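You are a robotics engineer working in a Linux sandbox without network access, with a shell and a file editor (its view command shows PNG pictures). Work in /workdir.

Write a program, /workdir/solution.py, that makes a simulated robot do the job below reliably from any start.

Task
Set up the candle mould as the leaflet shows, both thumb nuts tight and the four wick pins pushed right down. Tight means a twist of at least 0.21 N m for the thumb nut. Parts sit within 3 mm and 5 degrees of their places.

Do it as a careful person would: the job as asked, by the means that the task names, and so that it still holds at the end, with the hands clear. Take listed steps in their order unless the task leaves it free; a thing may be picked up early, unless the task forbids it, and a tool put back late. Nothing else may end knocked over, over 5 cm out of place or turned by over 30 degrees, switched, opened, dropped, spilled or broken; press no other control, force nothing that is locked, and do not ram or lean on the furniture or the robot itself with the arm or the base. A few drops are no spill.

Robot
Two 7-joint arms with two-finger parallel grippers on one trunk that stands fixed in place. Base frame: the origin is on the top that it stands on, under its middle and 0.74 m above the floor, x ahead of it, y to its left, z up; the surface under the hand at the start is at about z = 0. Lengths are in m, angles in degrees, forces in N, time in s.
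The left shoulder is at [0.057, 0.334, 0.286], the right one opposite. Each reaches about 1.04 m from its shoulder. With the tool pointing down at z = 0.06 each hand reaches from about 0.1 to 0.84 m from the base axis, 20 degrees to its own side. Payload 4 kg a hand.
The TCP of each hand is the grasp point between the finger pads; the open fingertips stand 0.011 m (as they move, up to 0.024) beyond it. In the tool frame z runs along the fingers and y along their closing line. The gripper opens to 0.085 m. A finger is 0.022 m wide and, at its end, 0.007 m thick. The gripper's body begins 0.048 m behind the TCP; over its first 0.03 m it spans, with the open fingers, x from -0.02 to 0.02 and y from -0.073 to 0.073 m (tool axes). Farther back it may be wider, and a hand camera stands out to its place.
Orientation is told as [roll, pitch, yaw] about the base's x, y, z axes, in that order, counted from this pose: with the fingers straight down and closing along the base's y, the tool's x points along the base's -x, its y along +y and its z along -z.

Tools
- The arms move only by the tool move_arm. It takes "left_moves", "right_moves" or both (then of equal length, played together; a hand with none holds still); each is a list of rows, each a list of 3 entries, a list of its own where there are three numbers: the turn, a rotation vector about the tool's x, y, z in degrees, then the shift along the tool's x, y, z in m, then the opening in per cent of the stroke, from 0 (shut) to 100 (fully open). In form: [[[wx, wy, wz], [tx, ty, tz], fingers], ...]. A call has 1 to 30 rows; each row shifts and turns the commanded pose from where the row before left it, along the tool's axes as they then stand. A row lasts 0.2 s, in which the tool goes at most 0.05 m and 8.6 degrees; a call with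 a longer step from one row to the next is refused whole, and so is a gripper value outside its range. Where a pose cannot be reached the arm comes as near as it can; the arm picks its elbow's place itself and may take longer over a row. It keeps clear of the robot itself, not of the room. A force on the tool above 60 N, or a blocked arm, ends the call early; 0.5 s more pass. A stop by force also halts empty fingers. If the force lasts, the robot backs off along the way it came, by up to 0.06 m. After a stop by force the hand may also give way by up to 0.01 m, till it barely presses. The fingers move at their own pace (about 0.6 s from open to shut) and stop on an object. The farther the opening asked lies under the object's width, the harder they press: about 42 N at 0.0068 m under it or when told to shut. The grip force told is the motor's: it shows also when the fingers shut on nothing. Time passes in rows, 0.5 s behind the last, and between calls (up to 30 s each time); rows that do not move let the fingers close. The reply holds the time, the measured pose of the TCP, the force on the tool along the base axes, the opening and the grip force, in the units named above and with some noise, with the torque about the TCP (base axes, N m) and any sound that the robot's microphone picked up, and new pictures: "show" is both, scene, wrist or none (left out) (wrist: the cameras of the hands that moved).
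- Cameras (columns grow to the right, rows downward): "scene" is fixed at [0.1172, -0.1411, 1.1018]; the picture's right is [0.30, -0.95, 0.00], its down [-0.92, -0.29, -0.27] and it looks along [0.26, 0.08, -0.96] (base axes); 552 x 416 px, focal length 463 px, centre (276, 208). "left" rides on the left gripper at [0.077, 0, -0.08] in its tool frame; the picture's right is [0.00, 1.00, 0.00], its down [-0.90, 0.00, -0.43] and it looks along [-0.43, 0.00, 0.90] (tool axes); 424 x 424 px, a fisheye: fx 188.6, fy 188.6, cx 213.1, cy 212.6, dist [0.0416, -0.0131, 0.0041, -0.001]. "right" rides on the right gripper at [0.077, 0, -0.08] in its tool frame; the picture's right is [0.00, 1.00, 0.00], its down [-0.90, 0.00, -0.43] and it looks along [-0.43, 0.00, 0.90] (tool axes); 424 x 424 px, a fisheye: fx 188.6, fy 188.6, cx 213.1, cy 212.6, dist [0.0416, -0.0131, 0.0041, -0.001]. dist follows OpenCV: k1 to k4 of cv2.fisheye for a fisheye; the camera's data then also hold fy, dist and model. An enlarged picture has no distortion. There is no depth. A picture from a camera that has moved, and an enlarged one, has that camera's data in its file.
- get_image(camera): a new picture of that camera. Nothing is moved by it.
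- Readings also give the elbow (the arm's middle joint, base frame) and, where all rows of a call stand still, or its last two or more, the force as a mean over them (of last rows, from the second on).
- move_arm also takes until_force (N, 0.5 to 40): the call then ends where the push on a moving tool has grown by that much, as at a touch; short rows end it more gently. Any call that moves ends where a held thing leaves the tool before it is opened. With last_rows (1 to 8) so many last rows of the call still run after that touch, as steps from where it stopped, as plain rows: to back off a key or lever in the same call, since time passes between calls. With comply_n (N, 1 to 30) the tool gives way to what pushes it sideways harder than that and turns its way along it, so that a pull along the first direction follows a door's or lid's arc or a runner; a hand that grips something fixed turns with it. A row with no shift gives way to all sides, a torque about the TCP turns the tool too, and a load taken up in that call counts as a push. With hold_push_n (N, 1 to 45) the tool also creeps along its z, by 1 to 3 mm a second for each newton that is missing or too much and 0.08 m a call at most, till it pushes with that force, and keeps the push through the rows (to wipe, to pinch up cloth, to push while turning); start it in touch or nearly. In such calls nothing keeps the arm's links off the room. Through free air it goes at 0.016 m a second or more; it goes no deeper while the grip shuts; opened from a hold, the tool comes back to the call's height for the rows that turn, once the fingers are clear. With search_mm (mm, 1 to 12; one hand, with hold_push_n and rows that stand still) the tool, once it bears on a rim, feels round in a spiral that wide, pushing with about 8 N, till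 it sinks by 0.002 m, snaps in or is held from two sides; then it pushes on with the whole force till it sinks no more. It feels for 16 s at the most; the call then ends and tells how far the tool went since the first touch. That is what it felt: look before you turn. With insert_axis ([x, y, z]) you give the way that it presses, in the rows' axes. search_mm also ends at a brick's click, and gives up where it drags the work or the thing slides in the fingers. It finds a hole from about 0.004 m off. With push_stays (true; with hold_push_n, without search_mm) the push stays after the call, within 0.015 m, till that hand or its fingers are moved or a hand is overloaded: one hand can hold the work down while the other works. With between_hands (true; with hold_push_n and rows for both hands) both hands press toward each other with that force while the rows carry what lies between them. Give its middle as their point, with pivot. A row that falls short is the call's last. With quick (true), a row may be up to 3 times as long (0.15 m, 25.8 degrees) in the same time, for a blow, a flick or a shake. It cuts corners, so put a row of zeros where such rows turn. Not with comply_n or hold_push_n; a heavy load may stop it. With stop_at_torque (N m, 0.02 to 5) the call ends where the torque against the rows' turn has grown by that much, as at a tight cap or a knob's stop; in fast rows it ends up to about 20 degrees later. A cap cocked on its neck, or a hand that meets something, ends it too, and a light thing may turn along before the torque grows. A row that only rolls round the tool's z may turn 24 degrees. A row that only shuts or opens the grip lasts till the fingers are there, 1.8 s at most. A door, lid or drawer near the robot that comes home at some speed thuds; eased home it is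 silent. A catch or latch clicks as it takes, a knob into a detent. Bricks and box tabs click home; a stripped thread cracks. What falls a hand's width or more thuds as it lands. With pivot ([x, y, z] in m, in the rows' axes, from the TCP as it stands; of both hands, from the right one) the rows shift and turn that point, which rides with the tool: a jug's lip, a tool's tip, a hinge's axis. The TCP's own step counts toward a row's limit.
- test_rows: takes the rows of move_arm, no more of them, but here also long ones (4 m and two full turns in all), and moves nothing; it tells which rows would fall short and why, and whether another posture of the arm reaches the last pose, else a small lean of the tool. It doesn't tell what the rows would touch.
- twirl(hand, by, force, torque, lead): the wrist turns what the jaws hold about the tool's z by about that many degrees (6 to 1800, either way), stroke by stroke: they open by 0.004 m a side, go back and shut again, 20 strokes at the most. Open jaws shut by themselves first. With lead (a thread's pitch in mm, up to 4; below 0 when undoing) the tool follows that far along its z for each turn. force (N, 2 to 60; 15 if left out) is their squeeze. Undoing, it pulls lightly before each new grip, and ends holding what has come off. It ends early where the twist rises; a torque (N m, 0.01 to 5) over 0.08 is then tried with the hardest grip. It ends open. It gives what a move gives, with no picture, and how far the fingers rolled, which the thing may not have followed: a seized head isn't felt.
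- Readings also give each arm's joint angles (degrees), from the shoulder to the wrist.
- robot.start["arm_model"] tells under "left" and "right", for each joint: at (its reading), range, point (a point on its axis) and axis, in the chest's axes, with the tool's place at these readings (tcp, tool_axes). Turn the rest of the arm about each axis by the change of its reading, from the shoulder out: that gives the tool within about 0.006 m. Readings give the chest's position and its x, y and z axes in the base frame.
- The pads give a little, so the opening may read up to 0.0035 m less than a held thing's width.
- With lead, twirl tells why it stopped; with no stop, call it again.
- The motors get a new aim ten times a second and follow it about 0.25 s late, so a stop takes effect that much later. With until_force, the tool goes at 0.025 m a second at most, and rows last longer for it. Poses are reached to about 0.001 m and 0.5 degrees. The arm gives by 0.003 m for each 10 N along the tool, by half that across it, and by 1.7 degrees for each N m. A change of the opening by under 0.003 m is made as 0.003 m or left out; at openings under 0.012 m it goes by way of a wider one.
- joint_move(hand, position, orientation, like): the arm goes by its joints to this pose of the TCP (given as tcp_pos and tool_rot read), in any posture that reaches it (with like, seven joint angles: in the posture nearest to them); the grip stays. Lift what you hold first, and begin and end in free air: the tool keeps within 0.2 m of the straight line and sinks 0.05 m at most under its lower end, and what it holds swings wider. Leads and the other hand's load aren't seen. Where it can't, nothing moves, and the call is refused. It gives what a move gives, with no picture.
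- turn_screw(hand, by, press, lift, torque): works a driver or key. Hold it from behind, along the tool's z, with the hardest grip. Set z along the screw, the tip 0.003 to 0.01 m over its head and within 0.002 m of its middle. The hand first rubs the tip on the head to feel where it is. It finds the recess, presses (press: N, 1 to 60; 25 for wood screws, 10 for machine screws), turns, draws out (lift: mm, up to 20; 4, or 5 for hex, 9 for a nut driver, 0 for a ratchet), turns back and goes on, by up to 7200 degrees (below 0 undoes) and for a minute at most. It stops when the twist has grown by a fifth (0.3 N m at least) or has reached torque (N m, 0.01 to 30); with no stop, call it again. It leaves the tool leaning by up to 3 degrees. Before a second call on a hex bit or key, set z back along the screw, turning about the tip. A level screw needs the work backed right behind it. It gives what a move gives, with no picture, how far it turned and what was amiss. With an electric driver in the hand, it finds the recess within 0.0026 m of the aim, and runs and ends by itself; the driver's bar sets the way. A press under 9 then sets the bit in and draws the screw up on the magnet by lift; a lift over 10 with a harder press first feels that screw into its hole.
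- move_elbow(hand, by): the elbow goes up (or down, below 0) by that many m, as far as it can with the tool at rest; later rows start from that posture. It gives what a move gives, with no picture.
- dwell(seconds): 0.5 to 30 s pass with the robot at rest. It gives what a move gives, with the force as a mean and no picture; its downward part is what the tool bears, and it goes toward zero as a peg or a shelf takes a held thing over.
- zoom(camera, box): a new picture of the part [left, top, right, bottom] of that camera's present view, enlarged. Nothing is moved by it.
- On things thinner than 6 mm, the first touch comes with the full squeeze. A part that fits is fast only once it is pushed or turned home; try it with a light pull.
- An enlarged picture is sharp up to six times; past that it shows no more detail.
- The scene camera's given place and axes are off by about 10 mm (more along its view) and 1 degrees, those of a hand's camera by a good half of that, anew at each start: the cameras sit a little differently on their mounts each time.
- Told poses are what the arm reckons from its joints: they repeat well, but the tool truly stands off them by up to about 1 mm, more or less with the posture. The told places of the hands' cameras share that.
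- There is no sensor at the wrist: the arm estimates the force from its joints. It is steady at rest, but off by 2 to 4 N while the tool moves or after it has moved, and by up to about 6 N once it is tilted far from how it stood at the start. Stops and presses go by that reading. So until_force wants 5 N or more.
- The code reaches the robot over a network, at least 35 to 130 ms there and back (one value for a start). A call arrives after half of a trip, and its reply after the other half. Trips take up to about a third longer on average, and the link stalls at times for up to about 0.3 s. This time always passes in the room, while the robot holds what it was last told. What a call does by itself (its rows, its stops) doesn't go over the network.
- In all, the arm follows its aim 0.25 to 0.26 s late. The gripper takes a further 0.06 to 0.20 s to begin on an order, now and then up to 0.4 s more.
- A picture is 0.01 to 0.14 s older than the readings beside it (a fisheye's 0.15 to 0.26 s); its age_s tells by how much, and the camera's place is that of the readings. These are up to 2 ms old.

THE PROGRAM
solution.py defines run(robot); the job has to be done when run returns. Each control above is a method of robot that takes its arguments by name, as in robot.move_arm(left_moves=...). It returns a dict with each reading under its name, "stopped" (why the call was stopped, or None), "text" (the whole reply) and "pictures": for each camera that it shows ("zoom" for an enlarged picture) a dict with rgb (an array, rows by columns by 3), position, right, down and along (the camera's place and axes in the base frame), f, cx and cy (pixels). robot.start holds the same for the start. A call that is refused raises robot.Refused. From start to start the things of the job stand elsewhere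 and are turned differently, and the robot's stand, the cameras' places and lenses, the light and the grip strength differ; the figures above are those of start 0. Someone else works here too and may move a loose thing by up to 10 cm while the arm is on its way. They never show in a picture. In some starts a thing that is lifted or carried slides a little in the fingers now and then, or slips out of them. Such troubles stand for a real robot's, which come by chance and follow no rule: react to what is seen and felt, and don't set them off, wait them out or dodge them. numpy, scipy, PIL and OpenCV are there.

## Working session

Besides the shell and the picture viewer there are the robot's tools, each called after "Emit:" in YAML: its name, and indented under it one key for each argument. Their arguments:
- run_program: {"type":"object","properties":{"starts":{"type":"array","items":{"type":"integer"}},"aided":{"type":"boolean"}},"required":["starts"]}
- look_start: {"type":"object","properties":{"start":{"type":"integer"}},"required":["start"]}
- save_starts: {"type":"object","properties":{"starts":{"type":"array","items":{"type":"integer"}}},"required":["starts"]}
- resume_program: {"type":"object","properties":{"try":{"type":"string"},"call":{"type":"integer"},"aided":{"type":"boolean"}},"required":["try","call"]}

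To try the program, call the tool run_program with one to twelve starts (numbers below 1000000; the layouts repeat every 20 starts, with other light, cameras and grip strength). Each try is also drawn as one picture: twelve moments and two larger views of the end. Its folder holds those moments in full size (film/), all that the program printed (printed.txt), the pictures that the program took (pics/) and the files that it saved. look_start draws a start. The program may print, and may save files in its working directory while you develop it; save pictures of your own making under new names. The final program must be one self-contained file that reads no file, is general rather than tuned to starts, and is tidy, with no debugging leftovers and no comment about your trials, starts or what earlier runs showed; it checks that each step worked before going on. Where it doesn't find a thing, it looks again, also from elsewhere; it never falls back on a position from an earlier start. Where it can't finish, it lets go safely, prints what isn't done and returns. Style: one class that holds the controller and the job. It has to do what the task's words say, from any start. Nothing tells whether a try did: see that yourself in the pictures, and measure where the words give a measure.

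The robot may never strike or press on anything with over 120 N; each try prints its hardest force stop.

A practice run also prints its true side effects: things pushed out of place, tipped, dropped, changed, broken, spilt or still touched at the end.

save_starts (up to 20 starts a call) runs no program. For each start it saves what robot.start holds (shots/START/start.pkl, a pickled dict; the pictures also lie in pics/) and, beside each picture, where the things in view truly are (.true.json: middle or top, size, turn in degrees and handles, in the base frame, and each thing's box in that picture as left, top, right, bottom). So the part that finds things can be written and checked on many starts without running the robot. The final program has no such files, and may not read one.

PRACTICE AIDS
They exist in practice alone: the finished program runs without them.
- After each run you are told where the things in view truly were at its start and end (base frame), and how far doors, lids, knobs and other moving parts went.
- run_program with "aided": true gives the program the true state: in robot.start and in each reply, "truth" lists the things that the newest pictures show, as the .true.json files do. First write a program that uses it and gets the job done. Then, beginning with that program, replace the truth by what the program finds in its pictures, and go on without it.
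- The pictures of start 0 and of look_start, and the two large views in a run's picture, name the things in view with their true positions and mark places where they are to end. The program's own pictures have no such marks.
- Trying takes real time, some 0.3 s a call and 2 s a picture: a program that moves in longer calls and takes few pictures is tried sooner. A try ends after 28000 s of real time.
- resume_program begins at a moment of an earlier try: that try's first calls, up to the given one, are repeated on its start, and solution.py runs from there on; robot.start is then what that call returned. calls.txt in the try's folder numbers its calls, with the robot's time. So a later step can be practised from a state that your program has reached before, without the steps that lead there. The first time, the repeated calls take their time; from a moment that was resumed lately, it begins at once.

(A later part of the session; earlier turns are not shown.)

```bash
cd /workdir && cat src/b1_map.py src/b2_survey.py
```

```text
# ------------------------------------------------------------- the workplace

MAP_CORNER, MAP_STEP, MAP_SIZE = np.array([-0.45, -1.0]), 0.002, (750, 1050)


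def map_cells(points):
    """Row and column of the height map under each point."""
    cells = np.rint((points[..., :2] - MAP_CORNER) / MAP_STEP).astype(int)
    return np.clip(cells, 0, np.array(MAP_SIZE) - 1)


def raise_map(heights, points, top):
    """Raises the map to top within the points' outline."""
    cells = map_cells(points)
    low, high = cells.min(0), cells.max(0) + 1
    mask = np.zeros(high - low, np.uint8)
    cv2.fillConvexPoly(mask, cv2.convexHull((cells - low)[:, ::-1].astype(np.int32)), 1)
    patch = heights[low[0]:high[0], low[1]:high[1]]
    np.maximum(patch, mask * np.float32(top), out=patch)


def body_points(form, pose):
    """Points along a shape's edges."""
    return apply(pose, np.vstack(form.edges)[::2, :3] * MM)


def widen(heights, margin):
    """The map with every obstacle grown by margin (mm), or shrunk if that is below 0."""
    size = 2 * round(abs(margin) * MM / MAP_STEP) + 1
    disc = np.uint8(np.hypot(*np.indices((size, size)) - size // 2) <= size // 2 + 0.3)
    return (cv2.dilate if margin > 0 else cv2.erode)(heights, disc)


def is_clear(heights, points):
    return bool((points[:, 2] > heights[tuple(map_cells(points).T)] - MM / 2).all())


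# -------------------------------------------------------------- the survey

# What marks a part from above: a colour, the height at which it shows, the size of the patch that
# has it (length and width, or inner and outer radius) and the height of its foot, all in mm; then
# the patch's full contrast with its border.
LOOKS = {
    'base': Bag(colour='dark', height=20, face=(320, 85), foot=0, full=0.3),
    'plate': Bag(colour='blue', height=20, face=(305, 54), foot=7, full=0.14),
    'bar': Bag(colour='yellow', height=20, face=(305, 20), foot=12, full=0.14),
    'pin': Bag(colour='dark', height=154, face=(0, 6), foot=6, full=0.45),
    'tube': Bag(colour='dark', height=90, face=(0, 15), foot=0, full=0.9),
    'plug': Bag(colour='red', height=18, face=(0, 19), foot=0, full=0.18),
    'nut': Bag(colour='yellow', height=15, face=(0, 14), foot=0, full=0.14),
    'spacer': Bag(colour='light', height=20, face=(5, 10), foot=0, full=0.4),
}
LEAST_TINTS = {'plug': 0.12, 'spacer': 0.13, 'nut': 0.1, 'pin': 0.56}
MAP_POINTS = np.dstack([*(np.indices(MAP_SIZE) * MAP_STEP + MAP_CORNER[:, None, None]), np.zeros(MAP_SIZE)])
BALL = unit(np.delete(np.indices((3, 3, 3)).reshape(3, -1).T - 1.0, 13, axis=0))


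def fill_outline(mask, pixels):
    cv2.fillConvexPoly(mask, cv2.convexHull(np.rint(pixels).astype(np.int32)), 1)


def map_pixels(view):
    """Where each cell of the map lies in the picture."""
    return cv2.resize(np.float32(project(view, MAP_POINTS[2::5, 2::5])), MAP_SIZE[::-1])


def around(pose, radius):
    """The cells of the map within radius (m) of the pose."""
    return np.hypot(MAP_POINTS[..., 0] - pose[0, 3], MAP_POINTS[..., 1] - pose[1, 3]) < radius


def tints(rgb):
    """How much of each colour the pixels have; they are given as shares of the table's colour."""
    red, green, blue = np.moveaxis(rgb, -1, 0)
    total = red + green + blue + 0.1
    light = np.log(total / 3)
    return dict(red=(red - 2 * green + blue) / total, yellow=(green - blue) / total,
                blue=(blue - red) / total, light=light, dark=-light)


def make_chart(whole, tiles, limbs):
    """All that the camera sees from one place past its hand and the limbs, laid out on the map."""
    hidden = np.zeros(whole.rgb.shape[:2], np.uint8)
    for box in whole.boxes:
        fill_outline(hidden, project(whole, corners(Bag(bounds=box), whole.tool)))
    for centre in limbs:
        if apply(inv(whole.pose), centre)[2] > 0.06:
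            fill_outline(hidden, project(whole, centre + BALL * 0.05))
    pixels = map_pixels(whole)
    seen = (sample(cv2.dilate(hidden, np.ones((7, 7))), pixels) == 0) \
        & (norm(pixels - whole.centre, axis=2) < 0.98 * whole.centre.min())
    rgb = sample(np.float32(whole.rgb), pixels)
    rgb /= np.median(rgb[seen & around(whole.pose, 0.4)], axis=0)
    for tile in sorted(tiles, key=lambda tile: tile.f):
        pixels = map_pixels(tile)
        inside = seen & ((pixels > 1) & (pixels < len(tile.rgb) - 2)).all(2)
        if inside.any():
            patch = sample(np.float32(tile.rgb), pixels[inside])
            rgb[inside] = patch * np.median(rgb[inside] / (patch + 1), axis=0)
    return Bag(eye=whole.pose[:3, 3], whole=whole, tiles=tiles, seen=seen.astype(np.uint8), colours=tints(rgb))


def raised(chart, image, height):
    """A chart's image as it falls on the level plane at this height (m)."""
    scale = 1 - height / chart.eye[2]
    row, column = (chart.eye[:2] - MAP_CORNER) / MAP_STEP * (1 - scale)
    return cv2.warpAffine(image, np.array([[scale, 0, column], [0, scale, row]]), MAP_SIZE[::-1])


def round_candidates(charts, kind):
    """The places that best show the part's patch of colour, in two charts if possible."""
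    look = LOOKS[kind]
    inner, outer = look.face
    x, y = (np.indices((23, 23)) - 11) * MAP_STEP / MM
    radius, sector = np.hypot(x, y), np.arctan2(y, x) // (np.pi / 2) % 4
    masks = [(radius >= inner) & (radius <= outer)] + [radius < inner - 1] * (inner > 0)
    masks += [(radius >= outer + 2) & (radius <= outer + 6) & (sector == k) for k in range(4)]
    scores = []
    for chart in charts:
        image = raised(chart, chart.colours[look.colour].clip(-1, 1), look.height * MM)
        face, *rest = (cv2.filter2D(image, -1, np.float32(mask / mask.sum())) for mask in masks)
        contrast = face - (np.max(rest, axis=0) + np.mean(rest, axis=0)) / 2
        seen = cv2.erode(raised(chart, chart.seen, look.height * MM), np.ones((outer + 7,) * 2))
        scores.append(cv2.dilate(contrast.clip(0) * seen, np.ones((3, 3))))
    second, best = np.sort(scores, axis=0)[-2:]
    score, found = cv2.blur(0.3 * best + 0.7 * second, (3, 3)), []
    while len(found) < 12 and score.max() > look.full / 3:
        cell = np.unravel_index(score.argmax(), MAP_SIZE)
        found.append(Bag(kind=kind, pose=shift(*MAP_POINTS[cell]), contrast=score[cell]))
        cv2.circle(score, (int(cell[1]), int(cell[0])), outer + 3, 0, -1)
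    return found


def long_candidates(charts, kind):
    """The places and turns that best show the part's strip of colour."""
    look, step, side = LOOKS[kind], 4 * MM, 480
    seen = [raised(chart, chart.seen, look.height * MM) for chart in charts]
    images = [raised(chart, chart.colours[look.colour], look.height * MM) for chart in charts]
    count = np.sum(seen, axis=0)
    image = (np.multiply(images, seen).sum(0) / np.maximum(count, 1)).clip(0, 3 * look.full) * (count > 1)
    image = cv2.blur(np.float32(np.dstack([image, count < 2])), (3, 3))
    length, width = (int(size * MM / step) // 2 for size in look.face)
    found = []
    for yaw in range(0, 180, 2):
        grid = shift(x=0.3) @ spin(yaw) @ shift(-side * step / 2, -side * step / 2)
        to_map = np.column_stack([grid[:2, :2] * step, grid[:2, 3] - MAP_CORNER]) / MAP_STEP
        turned, unseen = cv2.split(cv2.warpAffine(image, to_map[::-1], (side, side), borderValue=(0, 1),
                                                  flags=cv2.INTER_LINEAR | cv2.WARP_INVERSE_MAP))
        flank, end = cv2.blur(turned + unseen, (2 * length + 1, 3)), cv2.blur(turned + unseen, (7, 2 * width + 1))
        border = [np.roll(flank, way * (width + 2), 0) for way in (-1, 1)]
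        border += [np.roll(end, way * (length + 4), 1) for way in (-1, 1)]
        score = (cv2.blur(turned, (2 * length + 1, 2 * width + 1))
                 - (np.max(border, axis=0) + np.mean(border, axis=0)) / 2)
        score[cv2.blur(unseen, (2 * length + 1, 2 * width + 1), borderType=cv2.BORDER_REPLICATE) > 0.1] = 0
        y, x = np.unravel_index(score.argmax(), score.shape)
        found.append(Bag(kind=kind, pose=grid @ shift(x * step, y * step), contrast=score[y, x]))
    found.sort(key=lambda thing: -thing.contrast)
    return [thing for k, thing in enumerate(found) if thing.contrast > look.full / 3
            and all(apart(thing.pose, other.pose) > 0.08 for other in found[:k])][:3]


def group(kind):
    """The shapes that make up a thing, in its own frame."""
    rods = [(SHAPES['rod'], shift(x * MM, 0, 0.02)) for x in RODS] * (kind == 'base')
    return [(SHAPES[kind], np.eye(4))] + rods


def hub(thing):
    """A level frame at the middle of where the thing is gripped."""
    size = SHAPES[thing.kind].size[2]
    return shift(*apply(thing.pose, (0, 0, (size - 9 if thing.kind == 'pin' else size / 2) * MM)))


def bodies(things):
    return [(form, thing.pose @ place) for thing in things for form, place in group(thing.kind)]


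def underside(kind, pose):
    """Height of the part's lowest point."""
    form = SHAPES[kind]
    if form.lathe is None:
        return corners(form, pose)[:, 2].min()
    return pose[2, 3] + (form.lathe @ (pose[2, 2], -np.sin(lean(pose) * DEG))).min() * MM


def confirm(charts, thing, parts, screens):
    """Fits a candidate's edges in the nearest charts; sets its pose and the evidence for it."""
    look, long = LOOKS[thing.kind], SHAPES[thing.kind].lathe is None
    thing.pose = at_height(thing.pose, look.foot * MM)
    spots = apply(at_height(thing.pose, look.height * MM), np.outer((0, -0.1, 0.1) if long else (0,), (1, 0, 0)))
    sigmas = {'plate': (8, 8, 6, 8, 2, 5), 'bar': (8, 8, 2, 1, 1, 5),
              'base': (8, 8, 0.3, 0.002, 0.002, 5)}.get(thing.kind, (5, 5, 0.3, 0.1, 0.1, 0.01))
    fits = []
    for chart in sorted(charts, key=lambda chart: norm(chart.eye - spots[0])):
        tiles = [tile for tile in chart.tiles if in_sight(tile, spots).any()]
        shown = raised(chart, chart.seen, look.height * MM)[tuple(map_cells(spots).T)].any()
        if tiles and shown and len(fits) < 3:
            tiles.sort(key=lambda tile: abs(project(tile, spots) - len(tile.rgb) / 2).max())
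            found = thing
            for spans in ((28, 14, 0, 0, 0, 10), (5, 4, 0, 0, 0, 1.5)) if long else ((6, 6, 0, 0, 0, 0),):
                found = measure(tiles[:3 if long else 1], parts, found.pose, sigmas, spans, screens)
            fits.append(found)
    fits = sorted([found for found in fits if found.count >= 8], key=lambda found: -found.match)[:2]
    fits = [found for found in fits if apart(found.pose, fits[0].pose) < 0.007]
    if fits:
        pose = frame(fits[0].pose[:3, :3], np.mean([found.pose[:3, 3] for found in fits], axis=0))
        thing.pose = shift(z=max(0, -underside(thing.kind, pose))) @ pose
    thing.match = np.mean([found.match for found in fits]) if fits else 0.0 if long else 0.5
    thing.evidence = min(1, thing.contrast / look.full) + thing.match
    return thing


def overlaps(thing, other):
    """Tells whether the thing's middle lies within the other one's outline."""
    place = apply(inv(other.pose), thing.pose[:3, 3])[:2] / MM
    return bool((abs(place) < SHAPES[other.kind].size[:2] / 2 + 4).all())


def in_rack(pin, pins):
    """Tells whether another pin stands beside this one at the rack's pitch."""
    return any(abs(apart(pin.pose, other.pose) - 0.039) < 0.006 for other in pins)


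def find_things(charts, kind, count, known=()):
    """Up to count things of this kind that stand or lie as they are laid out, apart from the known ones."""
    candidates = (long_candidates if SHAPES[kind].lathe is None else round_candidates)(charts, kind)
    candidates = [confirm(charts, thing, group(kind), bodies(known)) for thing in candidates
                  if not any(overlaps(thing, other) for other in known)]
    found = []
    for thing in candidates:
        thing.askew = False
        if kind == 'pin' and not in_rack(thing, [other for other in [*candidates, *known] if other.kind == kind]):
            thing.evidence -= 0.5
    for thing in sorted(candidates, key=lambda thing: -thing.evidence):
        if thing.evidence > (1.7 if kind == 'nut' else 1.2) and not any(overlaps(thing, other) for other in found):
            found.append(thing)
    return found[:count]


def tipped(kind, slopes, step):
    """Poses of a turned part that touches the table, tipped by the slopes, at turns of step degrees."""
    poses = [spin(yaw, slope) for slope in slopes
             for yaw in range(0, 180 if kind in REVERSIBLE and slope == 90 else 360, step)]
    return [shift(z=-underside(kind, pose)) @ pose for pose in poses]


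def lying_poses(kind, step):
    return tipped(kind, {'plug': (90, 112), 'pin': (87.8,)}.get(kind, (90,)), step)


def is_racked(thing):
    return thing.kind == 'pin' and lean(thing.pose) < 20


def leeway(thing):
    """By how much a turned part's height (mm), its two tilts and its turn may differ from what is known."""
    tilt = 8 if thing.askew else 2 if is_racked(thing) else 0.1
    return 5 if thing.askew else 0.3, tilt, tilt, 0.01 + 8 * np.sin(lean(thing.pose) * DEG)


def has_colour(view, thing):
    """Tells whether the view shows the part's colour where the part should be."""
    look, centre = LOOKS[thing.kind], hub(thing)[:3, 3]
    rgb = sample(view.rgb, project(view, centre + BALL * 0.6 * look.face[1] * MM)) / (np.median(view.rgb, (0, 1)) + 1)
    return np.median(tints(rgb)[look.colour]) > LEAST_TINTS.get(thing.kind, -np.inf)


def identify(view, kind, place, floor, screens):
    """The part that the view shows near this place, or None; something may bear it up to the floor's height."""
    def refine(pose, askew, *searches):
        thing = Bag(kind=kind, pose=pose, askew=askew)
        found, sigmas = Bag(pose=hub(thing)), (9, 9, *leeway(thing))
        part = inv(found.pose) @ pose
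        for spans in searches:
            found = measure([view], [(SHAPES[kind], part)], found.pose, sigmas, spans and (*spans, sigmas[5]), screens)
        thing.pose, thing.count = found.pose @ part, found.count
        # A rack hides a pin's foot, while any straight edge passes for the shaft of a lying one.
        allowance = 0.15 if is_racked(thing) else -0.1 * (kind == 'pin')
        thing.match = (found.match + allowance) * has_colour(view, thing)
        return thing

    def start(rest, height):
        return shift(*(place[:2] - hub(Bag(kind=kind, pose=rest))[:2, 3]), height) @ rest

    rests = [shift(z=LOOKS[kind].foot * MM)] + [upside_down(kind)] * (kind in ('plug', 'nut')) + lying_poses(kind, 15)
    fits = [refine(start(rest, 0), False, (28, 28, 0, 0, 0), None) for rest in rests if floor < 0.01]
    if not any(found.match > 0.75 and found.count > 40 for found in fits):
        rests = rests[kind == 'pin':] + tipped(kind, (25, 55, 150), 45) * (kind in ('plug', 'nut'))
        rough = [refine(start(rest, floor), True, (28, 28, 0, 0, 0)) for rest in rests]
        rough.sort(key=lambda found: -found.count * found.match)
        fits += [refine(found.pose, True, (3, 3, 10, 12, 12), None, None) for found in rough[:6]]
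    fits = [found for found in fits if found.match > 0.6 and found.count > 25 and underside(kind, found.pose) > -0.004]
    return max(fits, key=lambda found: found.count * (1.6 - 0.6 / found.match) * (1 - 0.15 * found.askew), default=None)


def blob_places(charts, kind, blobs):
    """For each blob of a part's size, the place in it that most looks like a fallen part of this kind."""
    seen = np.array([raised(chart, chart.seen, 0.012) for chart in charts])
    colour = sum(raised(chart, chart.colours[LOOKS[kind].colour], 0.012) * mask for chart, mask in zip(charts, seen))
    colour = cv2.blur(np.float32(colour / np.maximum(seen.sum(0), 1)), (7, 7))
    count, labels, sizes, _ = cv2.connectedComponentsWithStats(np.uint8(blobs))
    masks = (labels == k for k in range(1, count) if 40 < sizes[k, cv2.CC_STAT_AREA] < 3000)
    return [MAP_POINTS[mask].mean(0) if kind == 'tube' else MAP_POINTS[mask][colour[mask].argmax()] for mask in masks]


LEAFLET = shape(lines=[((0, -211, 0), (0, 211, 0)), ((145, -211, 268), (145, 211, 268))]
                + [((0, y, 0), (145, y, 268)) for y in (-211, 211)])
WALL = shape(lines=[((0, -900, 0), (0, 700, 0))])


def find_furniture(charts, pins):
    """The lower edges of the leaflet, which stands beside the pin rack, and of the wall behind it."""
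    places = np.array([pin.pose[:2, 3] for pin in pins])
    across = np.linalg.svd(places - places.mean(0))[2][1]
    across *= np.sign(across[0])
    leaflet = shift(*places.mean(0)) @ spin(np.arctan2(across[1], across[0]) / DEG) @ shift(0.09, 0.3)
    views = [chart.whole for chart in charts]
    fits = [Bag(pose=leaflet @ shift(y=side)) for side in (-0.1, 0, 0.1)]
    for spans in ((70, 70, 0, 0, 0, 10), (20, 20, 0, 0, 0, 2)):
        fits = [measure(views, [(LEAFLET, np.eye(4))], found.pose, (30, 30, 0.1, 0.01, 0.01, 3), spans) for found in fits]
    leaflet = max(fits, key=lambda found: found.match).pose
    wall = leaflet @ shift(x=0.21)
    for spans in ((60, 0, 0, 0, 0, 8), (14, 0, 0, 0, 0, 1)):
        wall = measure(views, [(WALL, np.eye(4))], wall, (30, 0.1, 0.1, 0.01, 0.01, 3), spans).pose
    return leaflet, wall


def clutter_heights(charts, outlines):
    """Heights of everything that all charts show as not being bare table, but for the outlined bodies;
    and where some chart does show bare table."""
    masks = []
    for chart in charts:
        known = np.zeros(MAP_SIZE, np.uint8)
        for points in outlines:
            drop = chart.eye[2] / np.maximum(chart.eye[2] - points[:, 2:], 0.05)
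            fill_outline(known, ((chart.eye + (points - chart.eye) * drop)[:, 1::-1] - MAP_CORNER[::-1]) / MAP_STEP)
        open_view = (cv2.dilate(known, np.ones((7, 7))) == 0) & (cv2.erode(chart.seen, np.ones((7, 7))) > 0)
        light = cv2.blur(chart.colours['light'], (3, 3))
        busy = cv2.morphologyEx(light, cv2.MORPH_GRADIENT, np.ones((3, 3))) > 0.14
        for colour in ('red', 'yellow', 'blue'):
            busy |= cv2.blur(chart.colours[colour], (3, 3)) > 0.07
        busy = cv2.morphologyEx(np.uint8(busy & open_view), cv2.MORPH_CLOSE, np.ones((13, 13)))
        busy = cv2.dilate(busy, np.ones((4, 4)))
        masks.append(np.uint8(busy + 64 * (open_view & (busy == 0))))
    heights, standing, bare = np.zeros(MAP_SIZE, np.float32), None, None
    for height in np.arange(0.004, 0.29, 0.008):
        votes = np.array([raised(chart, mask, height) for chart, mask in zip(charts, masks)])
        if standing is None:
            ground = np.uint8((votes.max(0) == 1) & (votes.sum(0) > 1))
            standing, bare = cv2.morphologyEx(ground, cv2.MORPH_OPEN, np.ones((7, 7))) > 0, votes.max(0) > 1
        standing &= cv2.dilate(np.uint8(votes.max(0) == 1), np.ones((5, 5))) > 0
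        heights[standing] = height + 0.004
    return heights, bare
```

```bash
cd /workdir && cat src/c_control.py
```

```text
# ----------------------------------------------------------------- the job

# Clearances in mm with their costs: from measured things, and from the generous outlines of the rest.
MARGINS = ((14, 0.0), (9, 1.0), (6, 2.5), (4, 5.0), (2, 12.0))
CLUTTER_MARGINS = ((12, 0.0), (6, 1.0), (2, 2.5), (-2, 5.0), (-6, 9.0), (-10, 15.0), (-16, 25.0))
WRIST = 0.31
MAST = (-0.05, 0.0)
SAFE_HEIGHT = 0.2
FINGER_ROOM = 6
NUT_TORQUES = (0.34, 0.34, 0.3, 0.27, 0.24, 0.22)
THREAD_PITCH = 1.25
PIN_PUSH = 45
TRIES = 10
STILL = np.zeros((2, 3))
# Places that a hand may pass through on its way: how far out from its shoulder, and how high (m).
STOPS = (*product((0.4, 0.27, 0.52), (0.32, 0.42)), (0.15, 0.43))
# Places to look from: the arm's side, then how far ahead and to the left of the mould's guide bar (m).
STATIONS = ((-1, -0.06, -0.42), (1, -0.06, 0.4), (1, -0.22, 0.15), (-1, -0.22, -0.15), (1, -0.3, 0.42),
            (1, -0.1, 0.08), (1, 0.04, 0.26), (-1, 0.02, -0.22), (-1, -0.3, -0.36), (1, -0.34, 0.0), (-1, -0.3, -0.05))

# The parts in the leaflet's order, all in mm: their places along the mould, the height of their feet
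# there, how far above that they first meet the mould, by how much they may miss it there and still
# slide in, and the aim's likely errors (along, across and in degrees).
SEATS = {
    'plug': Bag(places=CELLS, height=12, entry=8, play=2.5, scatter=(1.5, 1.5, 0)),
    'tube': Bag(places=CELLS, height=26, entry=12, play=3, scatter=(1.8, 1.5, 0)),
    'plate': Bag(places=(0,), height=111, entry=55.5, play=1.5, scatter=(0.9, 0.9, 0.2)),
    'spacer': Bag(places=RODS, height=124, entry=42.5, play=1.8, scatter=(1.2, 1.2, 0)),
    'bar': Bag(places=(0,), height=144, entry=22.5, play=1.5, scatter=(0.9, 0.9, 0.2)),
    'nut': Bag(places=RODS, height=154, entry=12.5, play=1.5, scatter=(1.2, 1.2, 0)),
    'pin': Bag(places=CELLS, height=19, entry=135, play=3.2, scatter=(3, 1.2, 0)),
}
STEPS = [(kind, place) for kind, seat in SEATS.items() for place in seat.places]
# How far round a part the stand that it comes on may reach, and how high it is at most (m).
STANDS = {'pin': (0.05, 0.07), 'plate': (0.16, 0.02), 'bar': (0.12, 0.02)}


def seat_pose(kind, place):
    return shift(place * MM, 0, SEATS[kind].height * MM)


def mouths(kind):
    """The points of a part that have to find their way on to or into the mould."""
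    return np.outer(RODS if kind in LONG else (0,), (MM, 0, 0))


def mast_gap(elbow, tool):
    """How near the forearm comes to the robot's mast."""
    return norm(np.linspace(elbow, apply(tool, (0, 0, -WRIST)), 8)[:, :2] - MAST, axis=1).min()


def both_ways(angles):
    return sorted({sign * angle for angle in angles for sign in (-1, 1)}, key=abs)


def either_end(thing):
    """The moves that leave a thing as it lies but for which end counts as its foot."""
    return [np.eye(4)] + [upside_down(thing.kind)] * (thing.kind in REVERSIBLE and lean(thing.pose) > 20)


def grip(width, tips, tilts=(0,), rolls=(0,), aside=0, seats=True, flipped=False):
    """A way to hold a part: its width there, the fingertips' height over its foot (or, if flipped, under
    its top), the hand's possible tilts along and across the pads, how far toward the pads' lower corner
    the part's axis lies, and whether the part can be seated when held so."""
    return Bag(width=width, tips=tips, tilts=tilts, rolls=rolls, aside=aside, seats=seats, flipped=flipped)


def grasp_pose(kind, hold, tilt):
    """The tool's pose in the frame of the part that it holds."""
    start = upside_down(kind) if hold.flipped else np.eye(4)
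    height = hold.tips + (11 - hold.aside) * abs(np.sin(tilt * DEG))
    return (start @ shift(z=height * MM) @ spin(0, tilt) @ DOWN
            @ shift(np.sign(tilt) * hold.aside * MM, 0, -fingertip(hold.width) * MM))


GRIPS = {
    'plug': [grip(33, 15), grip(40, 3, seats=False), grip(40, 3, (15, 30, 45, 60), aside=6, seats=False),
             grip(40, 9, (30, 45, 60), aside=6, seats=False, flipped=True)],
    'tube': [grip(40, 62, (0, 15, 30)), grip(40, 55, (45, 60, 75), aside=6)],
    'plate': [grip(54, 2.5, (0, 10, 20, 30), (0, 6))],
    'spacer': [grip(20, 4, (0, 15)), grip(20, 3, (30, 45, 60), aside=3)],
    'bar': [grip(20, 1, (0, 10, 20), (0, 7, 14, 21))],
    'nut': [grip(30, 5), grip(30, 2, (15, 30, 45, 60), aside=6, seats=False),
            grip(30, 2, (30, 45, 60), aside=6, seats=False, flipped=True)],
    'pin': [grip(14, 138, (0, 15)), grip(14, 135, (60, 75), aside=3)],
}


# What is raised when a step didn't work, but may on another try.
Trouble = RuntimeError


class MouldSetter:
    """Drives the two arms and does the job."""

    def __init__(self, robot):
        self.robot = robot
        self.now = dict(robot.start)
        self.arms = [self.describe_arm('left', 1), self.describe_arm('right', -1)]
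        self.bench = np.eye(4)
        self.leaflet = self.wall = self.base = None
        self.clutter = np.zeros(MAP_SIZE, np.float32)
        self.table = np.zeros(MAP_SIZE, bool)
        self.loose, self.built, self.placed = [], [], None
        self.lost, self.looked_at, self.failed = [], [], []

    # ---------------------------------------------------------- readings

    def call(self, control, **arguments):
        try:
            reply = getattr(self.robot, control)(**arguments)
        except self.robot.Refused as refusal:
            raise Trouble(f'{control} was refused: {refusal}') from None
        self.now.update(reply)
        return reply

    def tool(self, arm):
        roll, pitch, yaw = self.now[arm.name + '_tool_rot']
        return shift(*self.now[arm.name + '_tcp_pos']) @ spin(yaw, pitch, roll) @ DOWN

    def width(self, arm):
        return self.now[arm.name + '_width'] / MM

    def joints(self, arm):
        return np.radians(self.now[arm.name + '_joint angles'])

    # -------------------------------------------------------- kinematics

    def describe_arm(self, name, side):
        model, lens = self.now['arm_model'][name], self.now['pictures'][name]
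        arm = Bag(name=name, side=side, parked=False, held=None, plan=None, opening=85.0,
                  lens=Bag(f=lens['f'], centre=np.array([lens['cx'], lens['cy']]) - 0.5, dist=lens['dist']),
                  at=np.radians(model['at']), limits=np.radians(model['range']),
                  points=np.array(model['point']) + self.now['chest position'],
                  axes=unit(np.array(model['axis'])))
        arm.cross = np.cross(np.eye(3), arm.axes[:, None])
        arm.tool = self.tool(arm)
        arm.mount = inv(arm.tool) @ camera_pose(lens)
        return arm

    @staticmethod
    def forward(arm, joints):
        """The tool's pose, and a point on each joint's axis with that axis."""
        angles = (joints - arm.at)[:, None, None]
        turns = np.eye(3) + np.sin(angles) * arm.cross + (1 - np.cos(angles)) * arm.cross @ arm.cross
        rotation, place = np.eye(3), np.zeros(3)
        points, axes = np.zeros((7, 3)), np.zeros((7, 3))
        for k in range(7):
            points[k], axes[k] = rotation @ arm.points[k] + place, rotation @ arm.axes[k]
            rotation = rotation @ turns[k]
            place = points[k] - rotation @ arm.points[k]
        return frame(rotation, place) @ arm.tool, points, axes

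    def posture(self, arm, pose):
        """Elbow-up joint angles for the pose, or None where it isn't well within reach."""
        def angle(start, end, axis):
            return np.arctan2(np.cross(start, end) @ axis, start @ end)

        upper, fore = 0.421, 0.314
        wrist = apply(pose, (0, 0, -WRIST))
        aim = wrist - arm.points[1]
        if not 0.255 < norm(aim) < 0.722:
            return None
        for _ in range(3):
            reach = min(norm(aim), upper + fore - MM)
            rise = np.arccos((upper ** 2 + reach ** 2 - fore ** 2) / (2 * upper * reach))
            bend = np.arccos((reach ** 2 - upper ** 2 - fore ** 2) / (2 * upper * fore))
            joints = np.array([np.arctan2(aim[1], aim[0]) * arm.axes[0, 2],
                               np.arccos(unit(aim)[2]) - rise, 0, bend, 0, 0, 0])
            straight, points, axes = self.forward(arm, joints)
            aim = aim + wrist - apply(straight, (0, 0, -WRIST))
        hinge = unit(np.cross(straight[:3, 2], pose[:3, 2]))
        joints[4:6] = angle(axes[5], hinge, axes[4]), angle(straight[:3, 2], pose[:3, 2], hinge)
        bent, _, axes = self.forward(arm, joints)
        joints[6] = angle(bent[:3, 0], pose[:3, 0], axes[6])
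        spare = np.array([10, 5, 0, 2, 60, 3, 8]) * DEG
        free = ((joints > arm.limits[:, 0] + spare) & (joints < arm.limits[:, 1] - spare)).all()
        return joints if free and mast_gap(points[3], pose) > 0.1 else None

    # ---------------------------------------------------------- the room

    def assembly(self):
        """The shapes of the mould as far as it is built, in the base's frame."""
        return group('base') + [(SHAPES[kind], seat_pose(kind, place)) for kind, place in self.built]

    def scene(self):
        """Every known part that rests somewhere, with its pose."""
        parts = bodies(self.loose)
        if self.base is not None:
            parts += [(form, self.base @ place) for form, place in self.assembly()]
        return parts

    @contextmanager
    def leaving_out(self, things):
        """Treats these loose things as gone for a while."""
        loose = self.loose
        self.loose = [thing for thing in loose if all(thing is not other for other in things)]
        try:
            yield
        finally:
            self.loose = loose

    def stand(self):
        """Outlines of the robot's own mast and of the feet of its arms."""
        def post(x, y, radius, top):
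            return np.vstack([circle(x, z, radius)[::4, :3] for z in (0, top)]) * MM + (0, y * MM, 0)

        feet = [post(*arm.points[0, :2] / MM, 50, 350) for arm in self.arms]
        block = corners(shape((174, 50, 111)), shift(-0.013))
        return feet + [block, post(0, 0, 50, 35), post(-5, 0, 20, 900), post(-65, 0, 45, 900)]

    def height_map(self, goal=None):
        """Heights of all measured things, but for the rod that a part is to go on at the goal."""
        heights = np.zeros(MAP_SIZE, np.float32)
        parts = [(form, pose) for form, pose in self.scene()
                 if goal is None or form is not SHAPES['rod'] or apart(pose, goal) > MM]
        for points in self.stand() + [body_points(form, pose) for form, pose in parts]:
            raise_map(heights, points, points[:, 2].max())
        if self.leaflet is not None:
            back, side, _ = np.moveaxis(apply(inv(self.leaflet), MAP_POINTS) / MM, 2, 0)
            heights = np.maximum(heights, (abs(side) < 214) * np.clip((back + 3) * 1.85, 0, 272) * MM)
        if self.wall is not None:
            heights[apply(inv(self.wall), MAP_POINTS)[..., 0] > -0.015] = 2.0
        return heights.astype(np.float32)

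    @staticmethod
    def hover(pose, hang=0.0):
        """The pose lifted till the fingers, or a load that hangs so far below, pass over the parts."""
        return at_height(pose, max(pose[2, 3] + 0.03, SAFE_HEIGHT + max(hang, 0.025)))

    def way_is_free(self, arm, start, end, points, heights):
        """Tells whether the points, which ride on the tool, pass over the heights in a joint move."""
        way = np.linspace(start, end, 34)[1:-1]
        for joints in way.reshape(4, 8, 7).swapaxes(0, 1).reshape(-1, 7)[::-1]:
            pose, chain, _ = self.forward(arm, joints)
            if not is_clear(heights, apply(pose, points)) or mast_gap(chain[3], pose) < 0.085:
                return False
        return True

    def route(self, arm, goal, detour):
        """The fewest postures by way of which the arm gets freely to the goal; a detour has one at least."""
        start, end = self.joints(arm), self.posture(arm, goal)
        if end is None:
            raise Trouble(f'a pose is out of reach of the {arm.name} arm')
        stops = []
        for (out, height), part in product(STOPS, (0.5, 0, 1, 0.25, 0.75)):
            stops.append(self.posture(arm, shift(arm.points[1, 0] + out, arm.points[1, 1], height) @ spin(180) @ DOWN))
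            stops[-1][[0, 6]] = (start + part * (end - start))[[0, 6]]
        lifts = [self.posture(arm, shift(z=rise) @ pose) for rise in (0.06, 0.12) for pose in (self.tool(arm), goal)]
        stops += [joints for joints in lifts if joints is not None]
        stops.sort(key=lambda joints: np.random.rand() if detour else norm(joints - start) + norm(joints - end))
        heights, points = self.height_map(), hand_points(self.width(arm))[::3]
        if arm.held:
            points = np.vstack([points, body_points(SHAPES[arm.held.kind], arm.held.in_hand)])
        for margin, clutter_margin in ((14, 14), (4, 4), (2, -16), (-6, -40)):
            grown = np.maximum(widen(heights, margin), widen(self.clutter, clutter_margin))
            unreached, routes = dict(enumerate(stops)), [[start]]
            for route in routes:
                if len(route) > detour and self.way_is_free(arm, route[-1], end, points, grown):
                    return route[1:] + [end]
                for k, joints in list(unreached.items()):
                    if self.way_is_free(arm, route[-1], joints, points, grown):
                        routes.append(route + [unreached.pop(k)])
        raise Trouble(f'there is no free way for the {arm.name} arm')

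    # ------------------------------------------------------------ motion

    def check_grip(self, arm):
        thing = arm.held
        if thing and (self.width(arm) < thing.width - 6 or 'left the tool' in (self.now['stopped'] or '')):
            arm.held = None
            self.lost.append((thing.kind, self.tool(arm)))
            raise Trouble(f'the {thing.kind} has slipped out')

    def send(self, arm, rows, **options):
        """Plays rows of turn and shift; returns why they were stopped, or None."""
        rows = [[np.degrees(turning).tolist(), list(map(float, way)), arm.opening / 0.85]
                for turning, way in rows]
        for first in range(0, len(rows), 30):
            reply = self.call('move_arm', **{arm.name + '_moves': rows[first:first + 30]}, **options)
            self.check_grip(arm)
            if reply['stopped']:
                return reply['stopped']
        return None

    def move(self, arm, goal, step=0.04, rest=2, **options):
        """Goes straight to the goal, reckoned from the measured pose, and lets the arm settle."""
        change = inv(self.tool(arm)) @ goal
        turning = twist(change)
        count = int(max(norm(change[:3, 3]) / step, norm(turning) / 0.13)) + 1
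        rows = [(turning / count, turn(-turning * k / count) @ change[:3, 3] / count) for k in range(count)]
        return self.send(arm, rows + [STILL] * rest, **options)

    def feel(self, arm, goal, force=9, step=0.005):
        """Goes slowly toward the goal and stops at a touch; returns how far it stays short (mm)."""
        self.move(arm, goal, step, until_force=force)
        return norm(self.tool(arm)[:3, 3] - goal[:3, 3]) / MM

    def fingers(self, arm, opening):
        arm.opening = float(np.clip(opening, 0, 85))
        self.send(arm, [STILL])

    def glide(self, arm, end, goal=None, halvings=3):
        """Moves the joints evenly to the end posture, in pieces where the robot wants that; tells if it could."""
        start = self.joints(arm)
        poses = np.array([self.forward(arm, joints)[0] for joints in np.linspace(start, end, 15)])
        path, goal = poses[:, :3, 3], poses[-1] if goal is None else goal
        bulge = norm(path - np.linspace(path[0], path[-1], 15), axis=1).max()
        if bulge < 0.16 and path[:, 2].min() > path[[0, -1], 2].min() - 0.04:
            orientation = Rotation.from_matrix((goal @ DOWN)[:3, :3]).as_euler('xyz', degrees=True)
            with suppress(self.robot.Refused):
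                self.now.update(self.robot.joint_move(hand=arm.name, position=goal[:3, 3].tolist(),
                                                      orientation=orientation.tolist(), like=np.degrees(end).tolist()))
                arm.parked = False
                self.check_grip(arm)
                if self.now['stopped']:
                    raise Trouble(f'the {arm.name} arm was stopped on its way')
                return True
        return halvings > 0 and self.glide(arm, (start + end) / 2, None, halvings - 1) \
            and self.glide(arm, end, goal, halvings - 1)

    def swing(self, arm, goal):
        """Goes by the joints to a pose in free air."""
        for detour in (False, True):
            *stops, end = self.route(arm, goal, detour)
            if all(self.glide(arm, joints) for joints in stops) and self.glide(arm, end, goal):
                return self.call('dwell', seconds=0.5)
        raise Trouble(f'the {arm.name} arm refuses the way')

    def park(self, arm):
        """Turns the arm aside, along the wall and high above the table."""
        if not arm.parked:
            aside = frame(self.bench[:3, :3]) @ shift(y=0.26 * arm.side) @ spin(180)
            self.swing(arm, at_height(shift(*arm.points[1]) @ aside @ DOWN, 0.42))
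            arm.parked = True

    def travel(self, arm, goal):
        self.park(self.arms[arm is self.arms[0]])
        self.swing(arm, goal)

    def go_over(self, place):
        """Brings an open hand, as upright as it can be, over this place; returns its arm."""
        heights, options = widen(np.maximum(self.height_map(), self.clutter), 12), []
        for arm, yaw, tilt in product(self.arms, range(0, 360, 30), (0, -20, -40)):
            pose = self.hover(shift(*place[:2]) @ spin(yaw, tilt) @ DOWN)
            low, high = self.posture(arm, shift(z=-0.04) @ pose), self.posture(arm, pose)
            if low is not None and high is not None and is_clear(heights, apply(pose, hand_points(85))):
                options.append((abs(high - self.joints(arm)).max() + abs(high[6]) + arm.parked - tilt, arm, pose))
        if not options:
            raise Trouble('no hand can get over a place')
        _, arm, pose = min(options, key=lambda option: option[0])
        self.travel(arm, pose)
        self.fingers(arm, 85)
        return arm

    def rise(self, arm):
        """Lifts the hand straight up to where it can travel."""
        here = self.tool(arm)
        hang = here[2, 3] - underside(arm.held.kind, here @ arm.held.in_hand) if arm.held else 0
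        if here[2, 3] < SAFE_HEIGHT + max(hang, 0.025) - 0.005:
            self.move(arm, shift(z=0.02) @ here, step=0.01, rest=0)
            self.move(arm, self.hover(here, hang), step=0.03, rest=0)

    # ----------------------------------------------------------- looking

    def view(self, arm, box=None):
        """The hand camera's whole picture, or an enlarged one of the box."""
        if box is None:
            picture = self.robot.get_image(camera=arm.name)['pictures'][arm.name]
        else:
            picture = self.robot.zoom(camera=arm.name, box=box)['pictures']['zoom']
        view = make_view(picture, self.tool(arm) @ arm.mount)
        view.tool, view.boxes = self.tool(arm), finger_boxes(self.width(arm))
        view.dist = arm.lens.dist if box is None else None
        return view

    def zoom(self, arm, points, pad):
        """An enlarged picture of the points and of pad (m) round them."""
        points = np.atleast_2d(points)
        eye = Bag(pose=self.tool(arm) @ arm.mount, **vars(arm.lens))
        pixels = project(eye, points)
        border = pad * eye.f / norm(points - eye.pose[:3, 3], axis=1).min()
        limit = 0.9 * eye.centre.min()
        low = np.clip(pixels.min(0) - border, eye.centre - limit, eye.centre + limit)
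        high = np.clip(pixels.max(0) + border, eye.centre - limit, eye.centre + limit)
        half = np.clip((high - low).max() / 2, 30, 150)
        middle = np.clip((low + high) / 2, eye.centre - limit + half, eye.centre + limit - half)
        return self.view(arm, np.rint([*(middle - half), *(middle + half)]).astype(int).tolist())

    def calibrate(self, arm):
        """Finds how the camera really sits on the hand from its views of the finger pads; tells if it did."""
        shots = []
        for opening in (85, 51):
            self.fingers(arm, opening)
            self.call('dwell', seconds=0.5)
            pads = finger_pads(self.width(arm))
            points = body_points(pads, np.eye(4))
            for side in (-1, 1):
                view = self.zoom(arm, apply(self.tool(arm), points[points[:, 1] * side > 0]), 0.011)
                view.boxes = None
                shots.append((view, pads))
        self.fingers(arm, 85)

        def sights(offset):
            return [sight(view, [(pads, view.tool @ offset)], view.tool @ offset) for view, pads in shots]

        rough = search(sights(np.eye(4)), np.array([16, 16, 28, 0, 0, 0]) * UNITS, np.array([1, 1, 2, 1, 1, 1]) * UNITS)
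        fits = []
        for seam in (0, -1.55, 1.55):
            offset = rough @ shift(y=seam * MM)
            for _ in range(2):
                found = fit(sights(offset), np.array([8, 8, 12, 0.7, 0.7, 0.7]) * UNITS, offset)
                offset = offset @ found.change
            fits.append((found.match, offset))
        match, offset = max(fits, key=lambda pair: pair[0])
        if match > 0.6:
            arm.mount = inv(offset) @ arm.mount
        return match > 0.8
```

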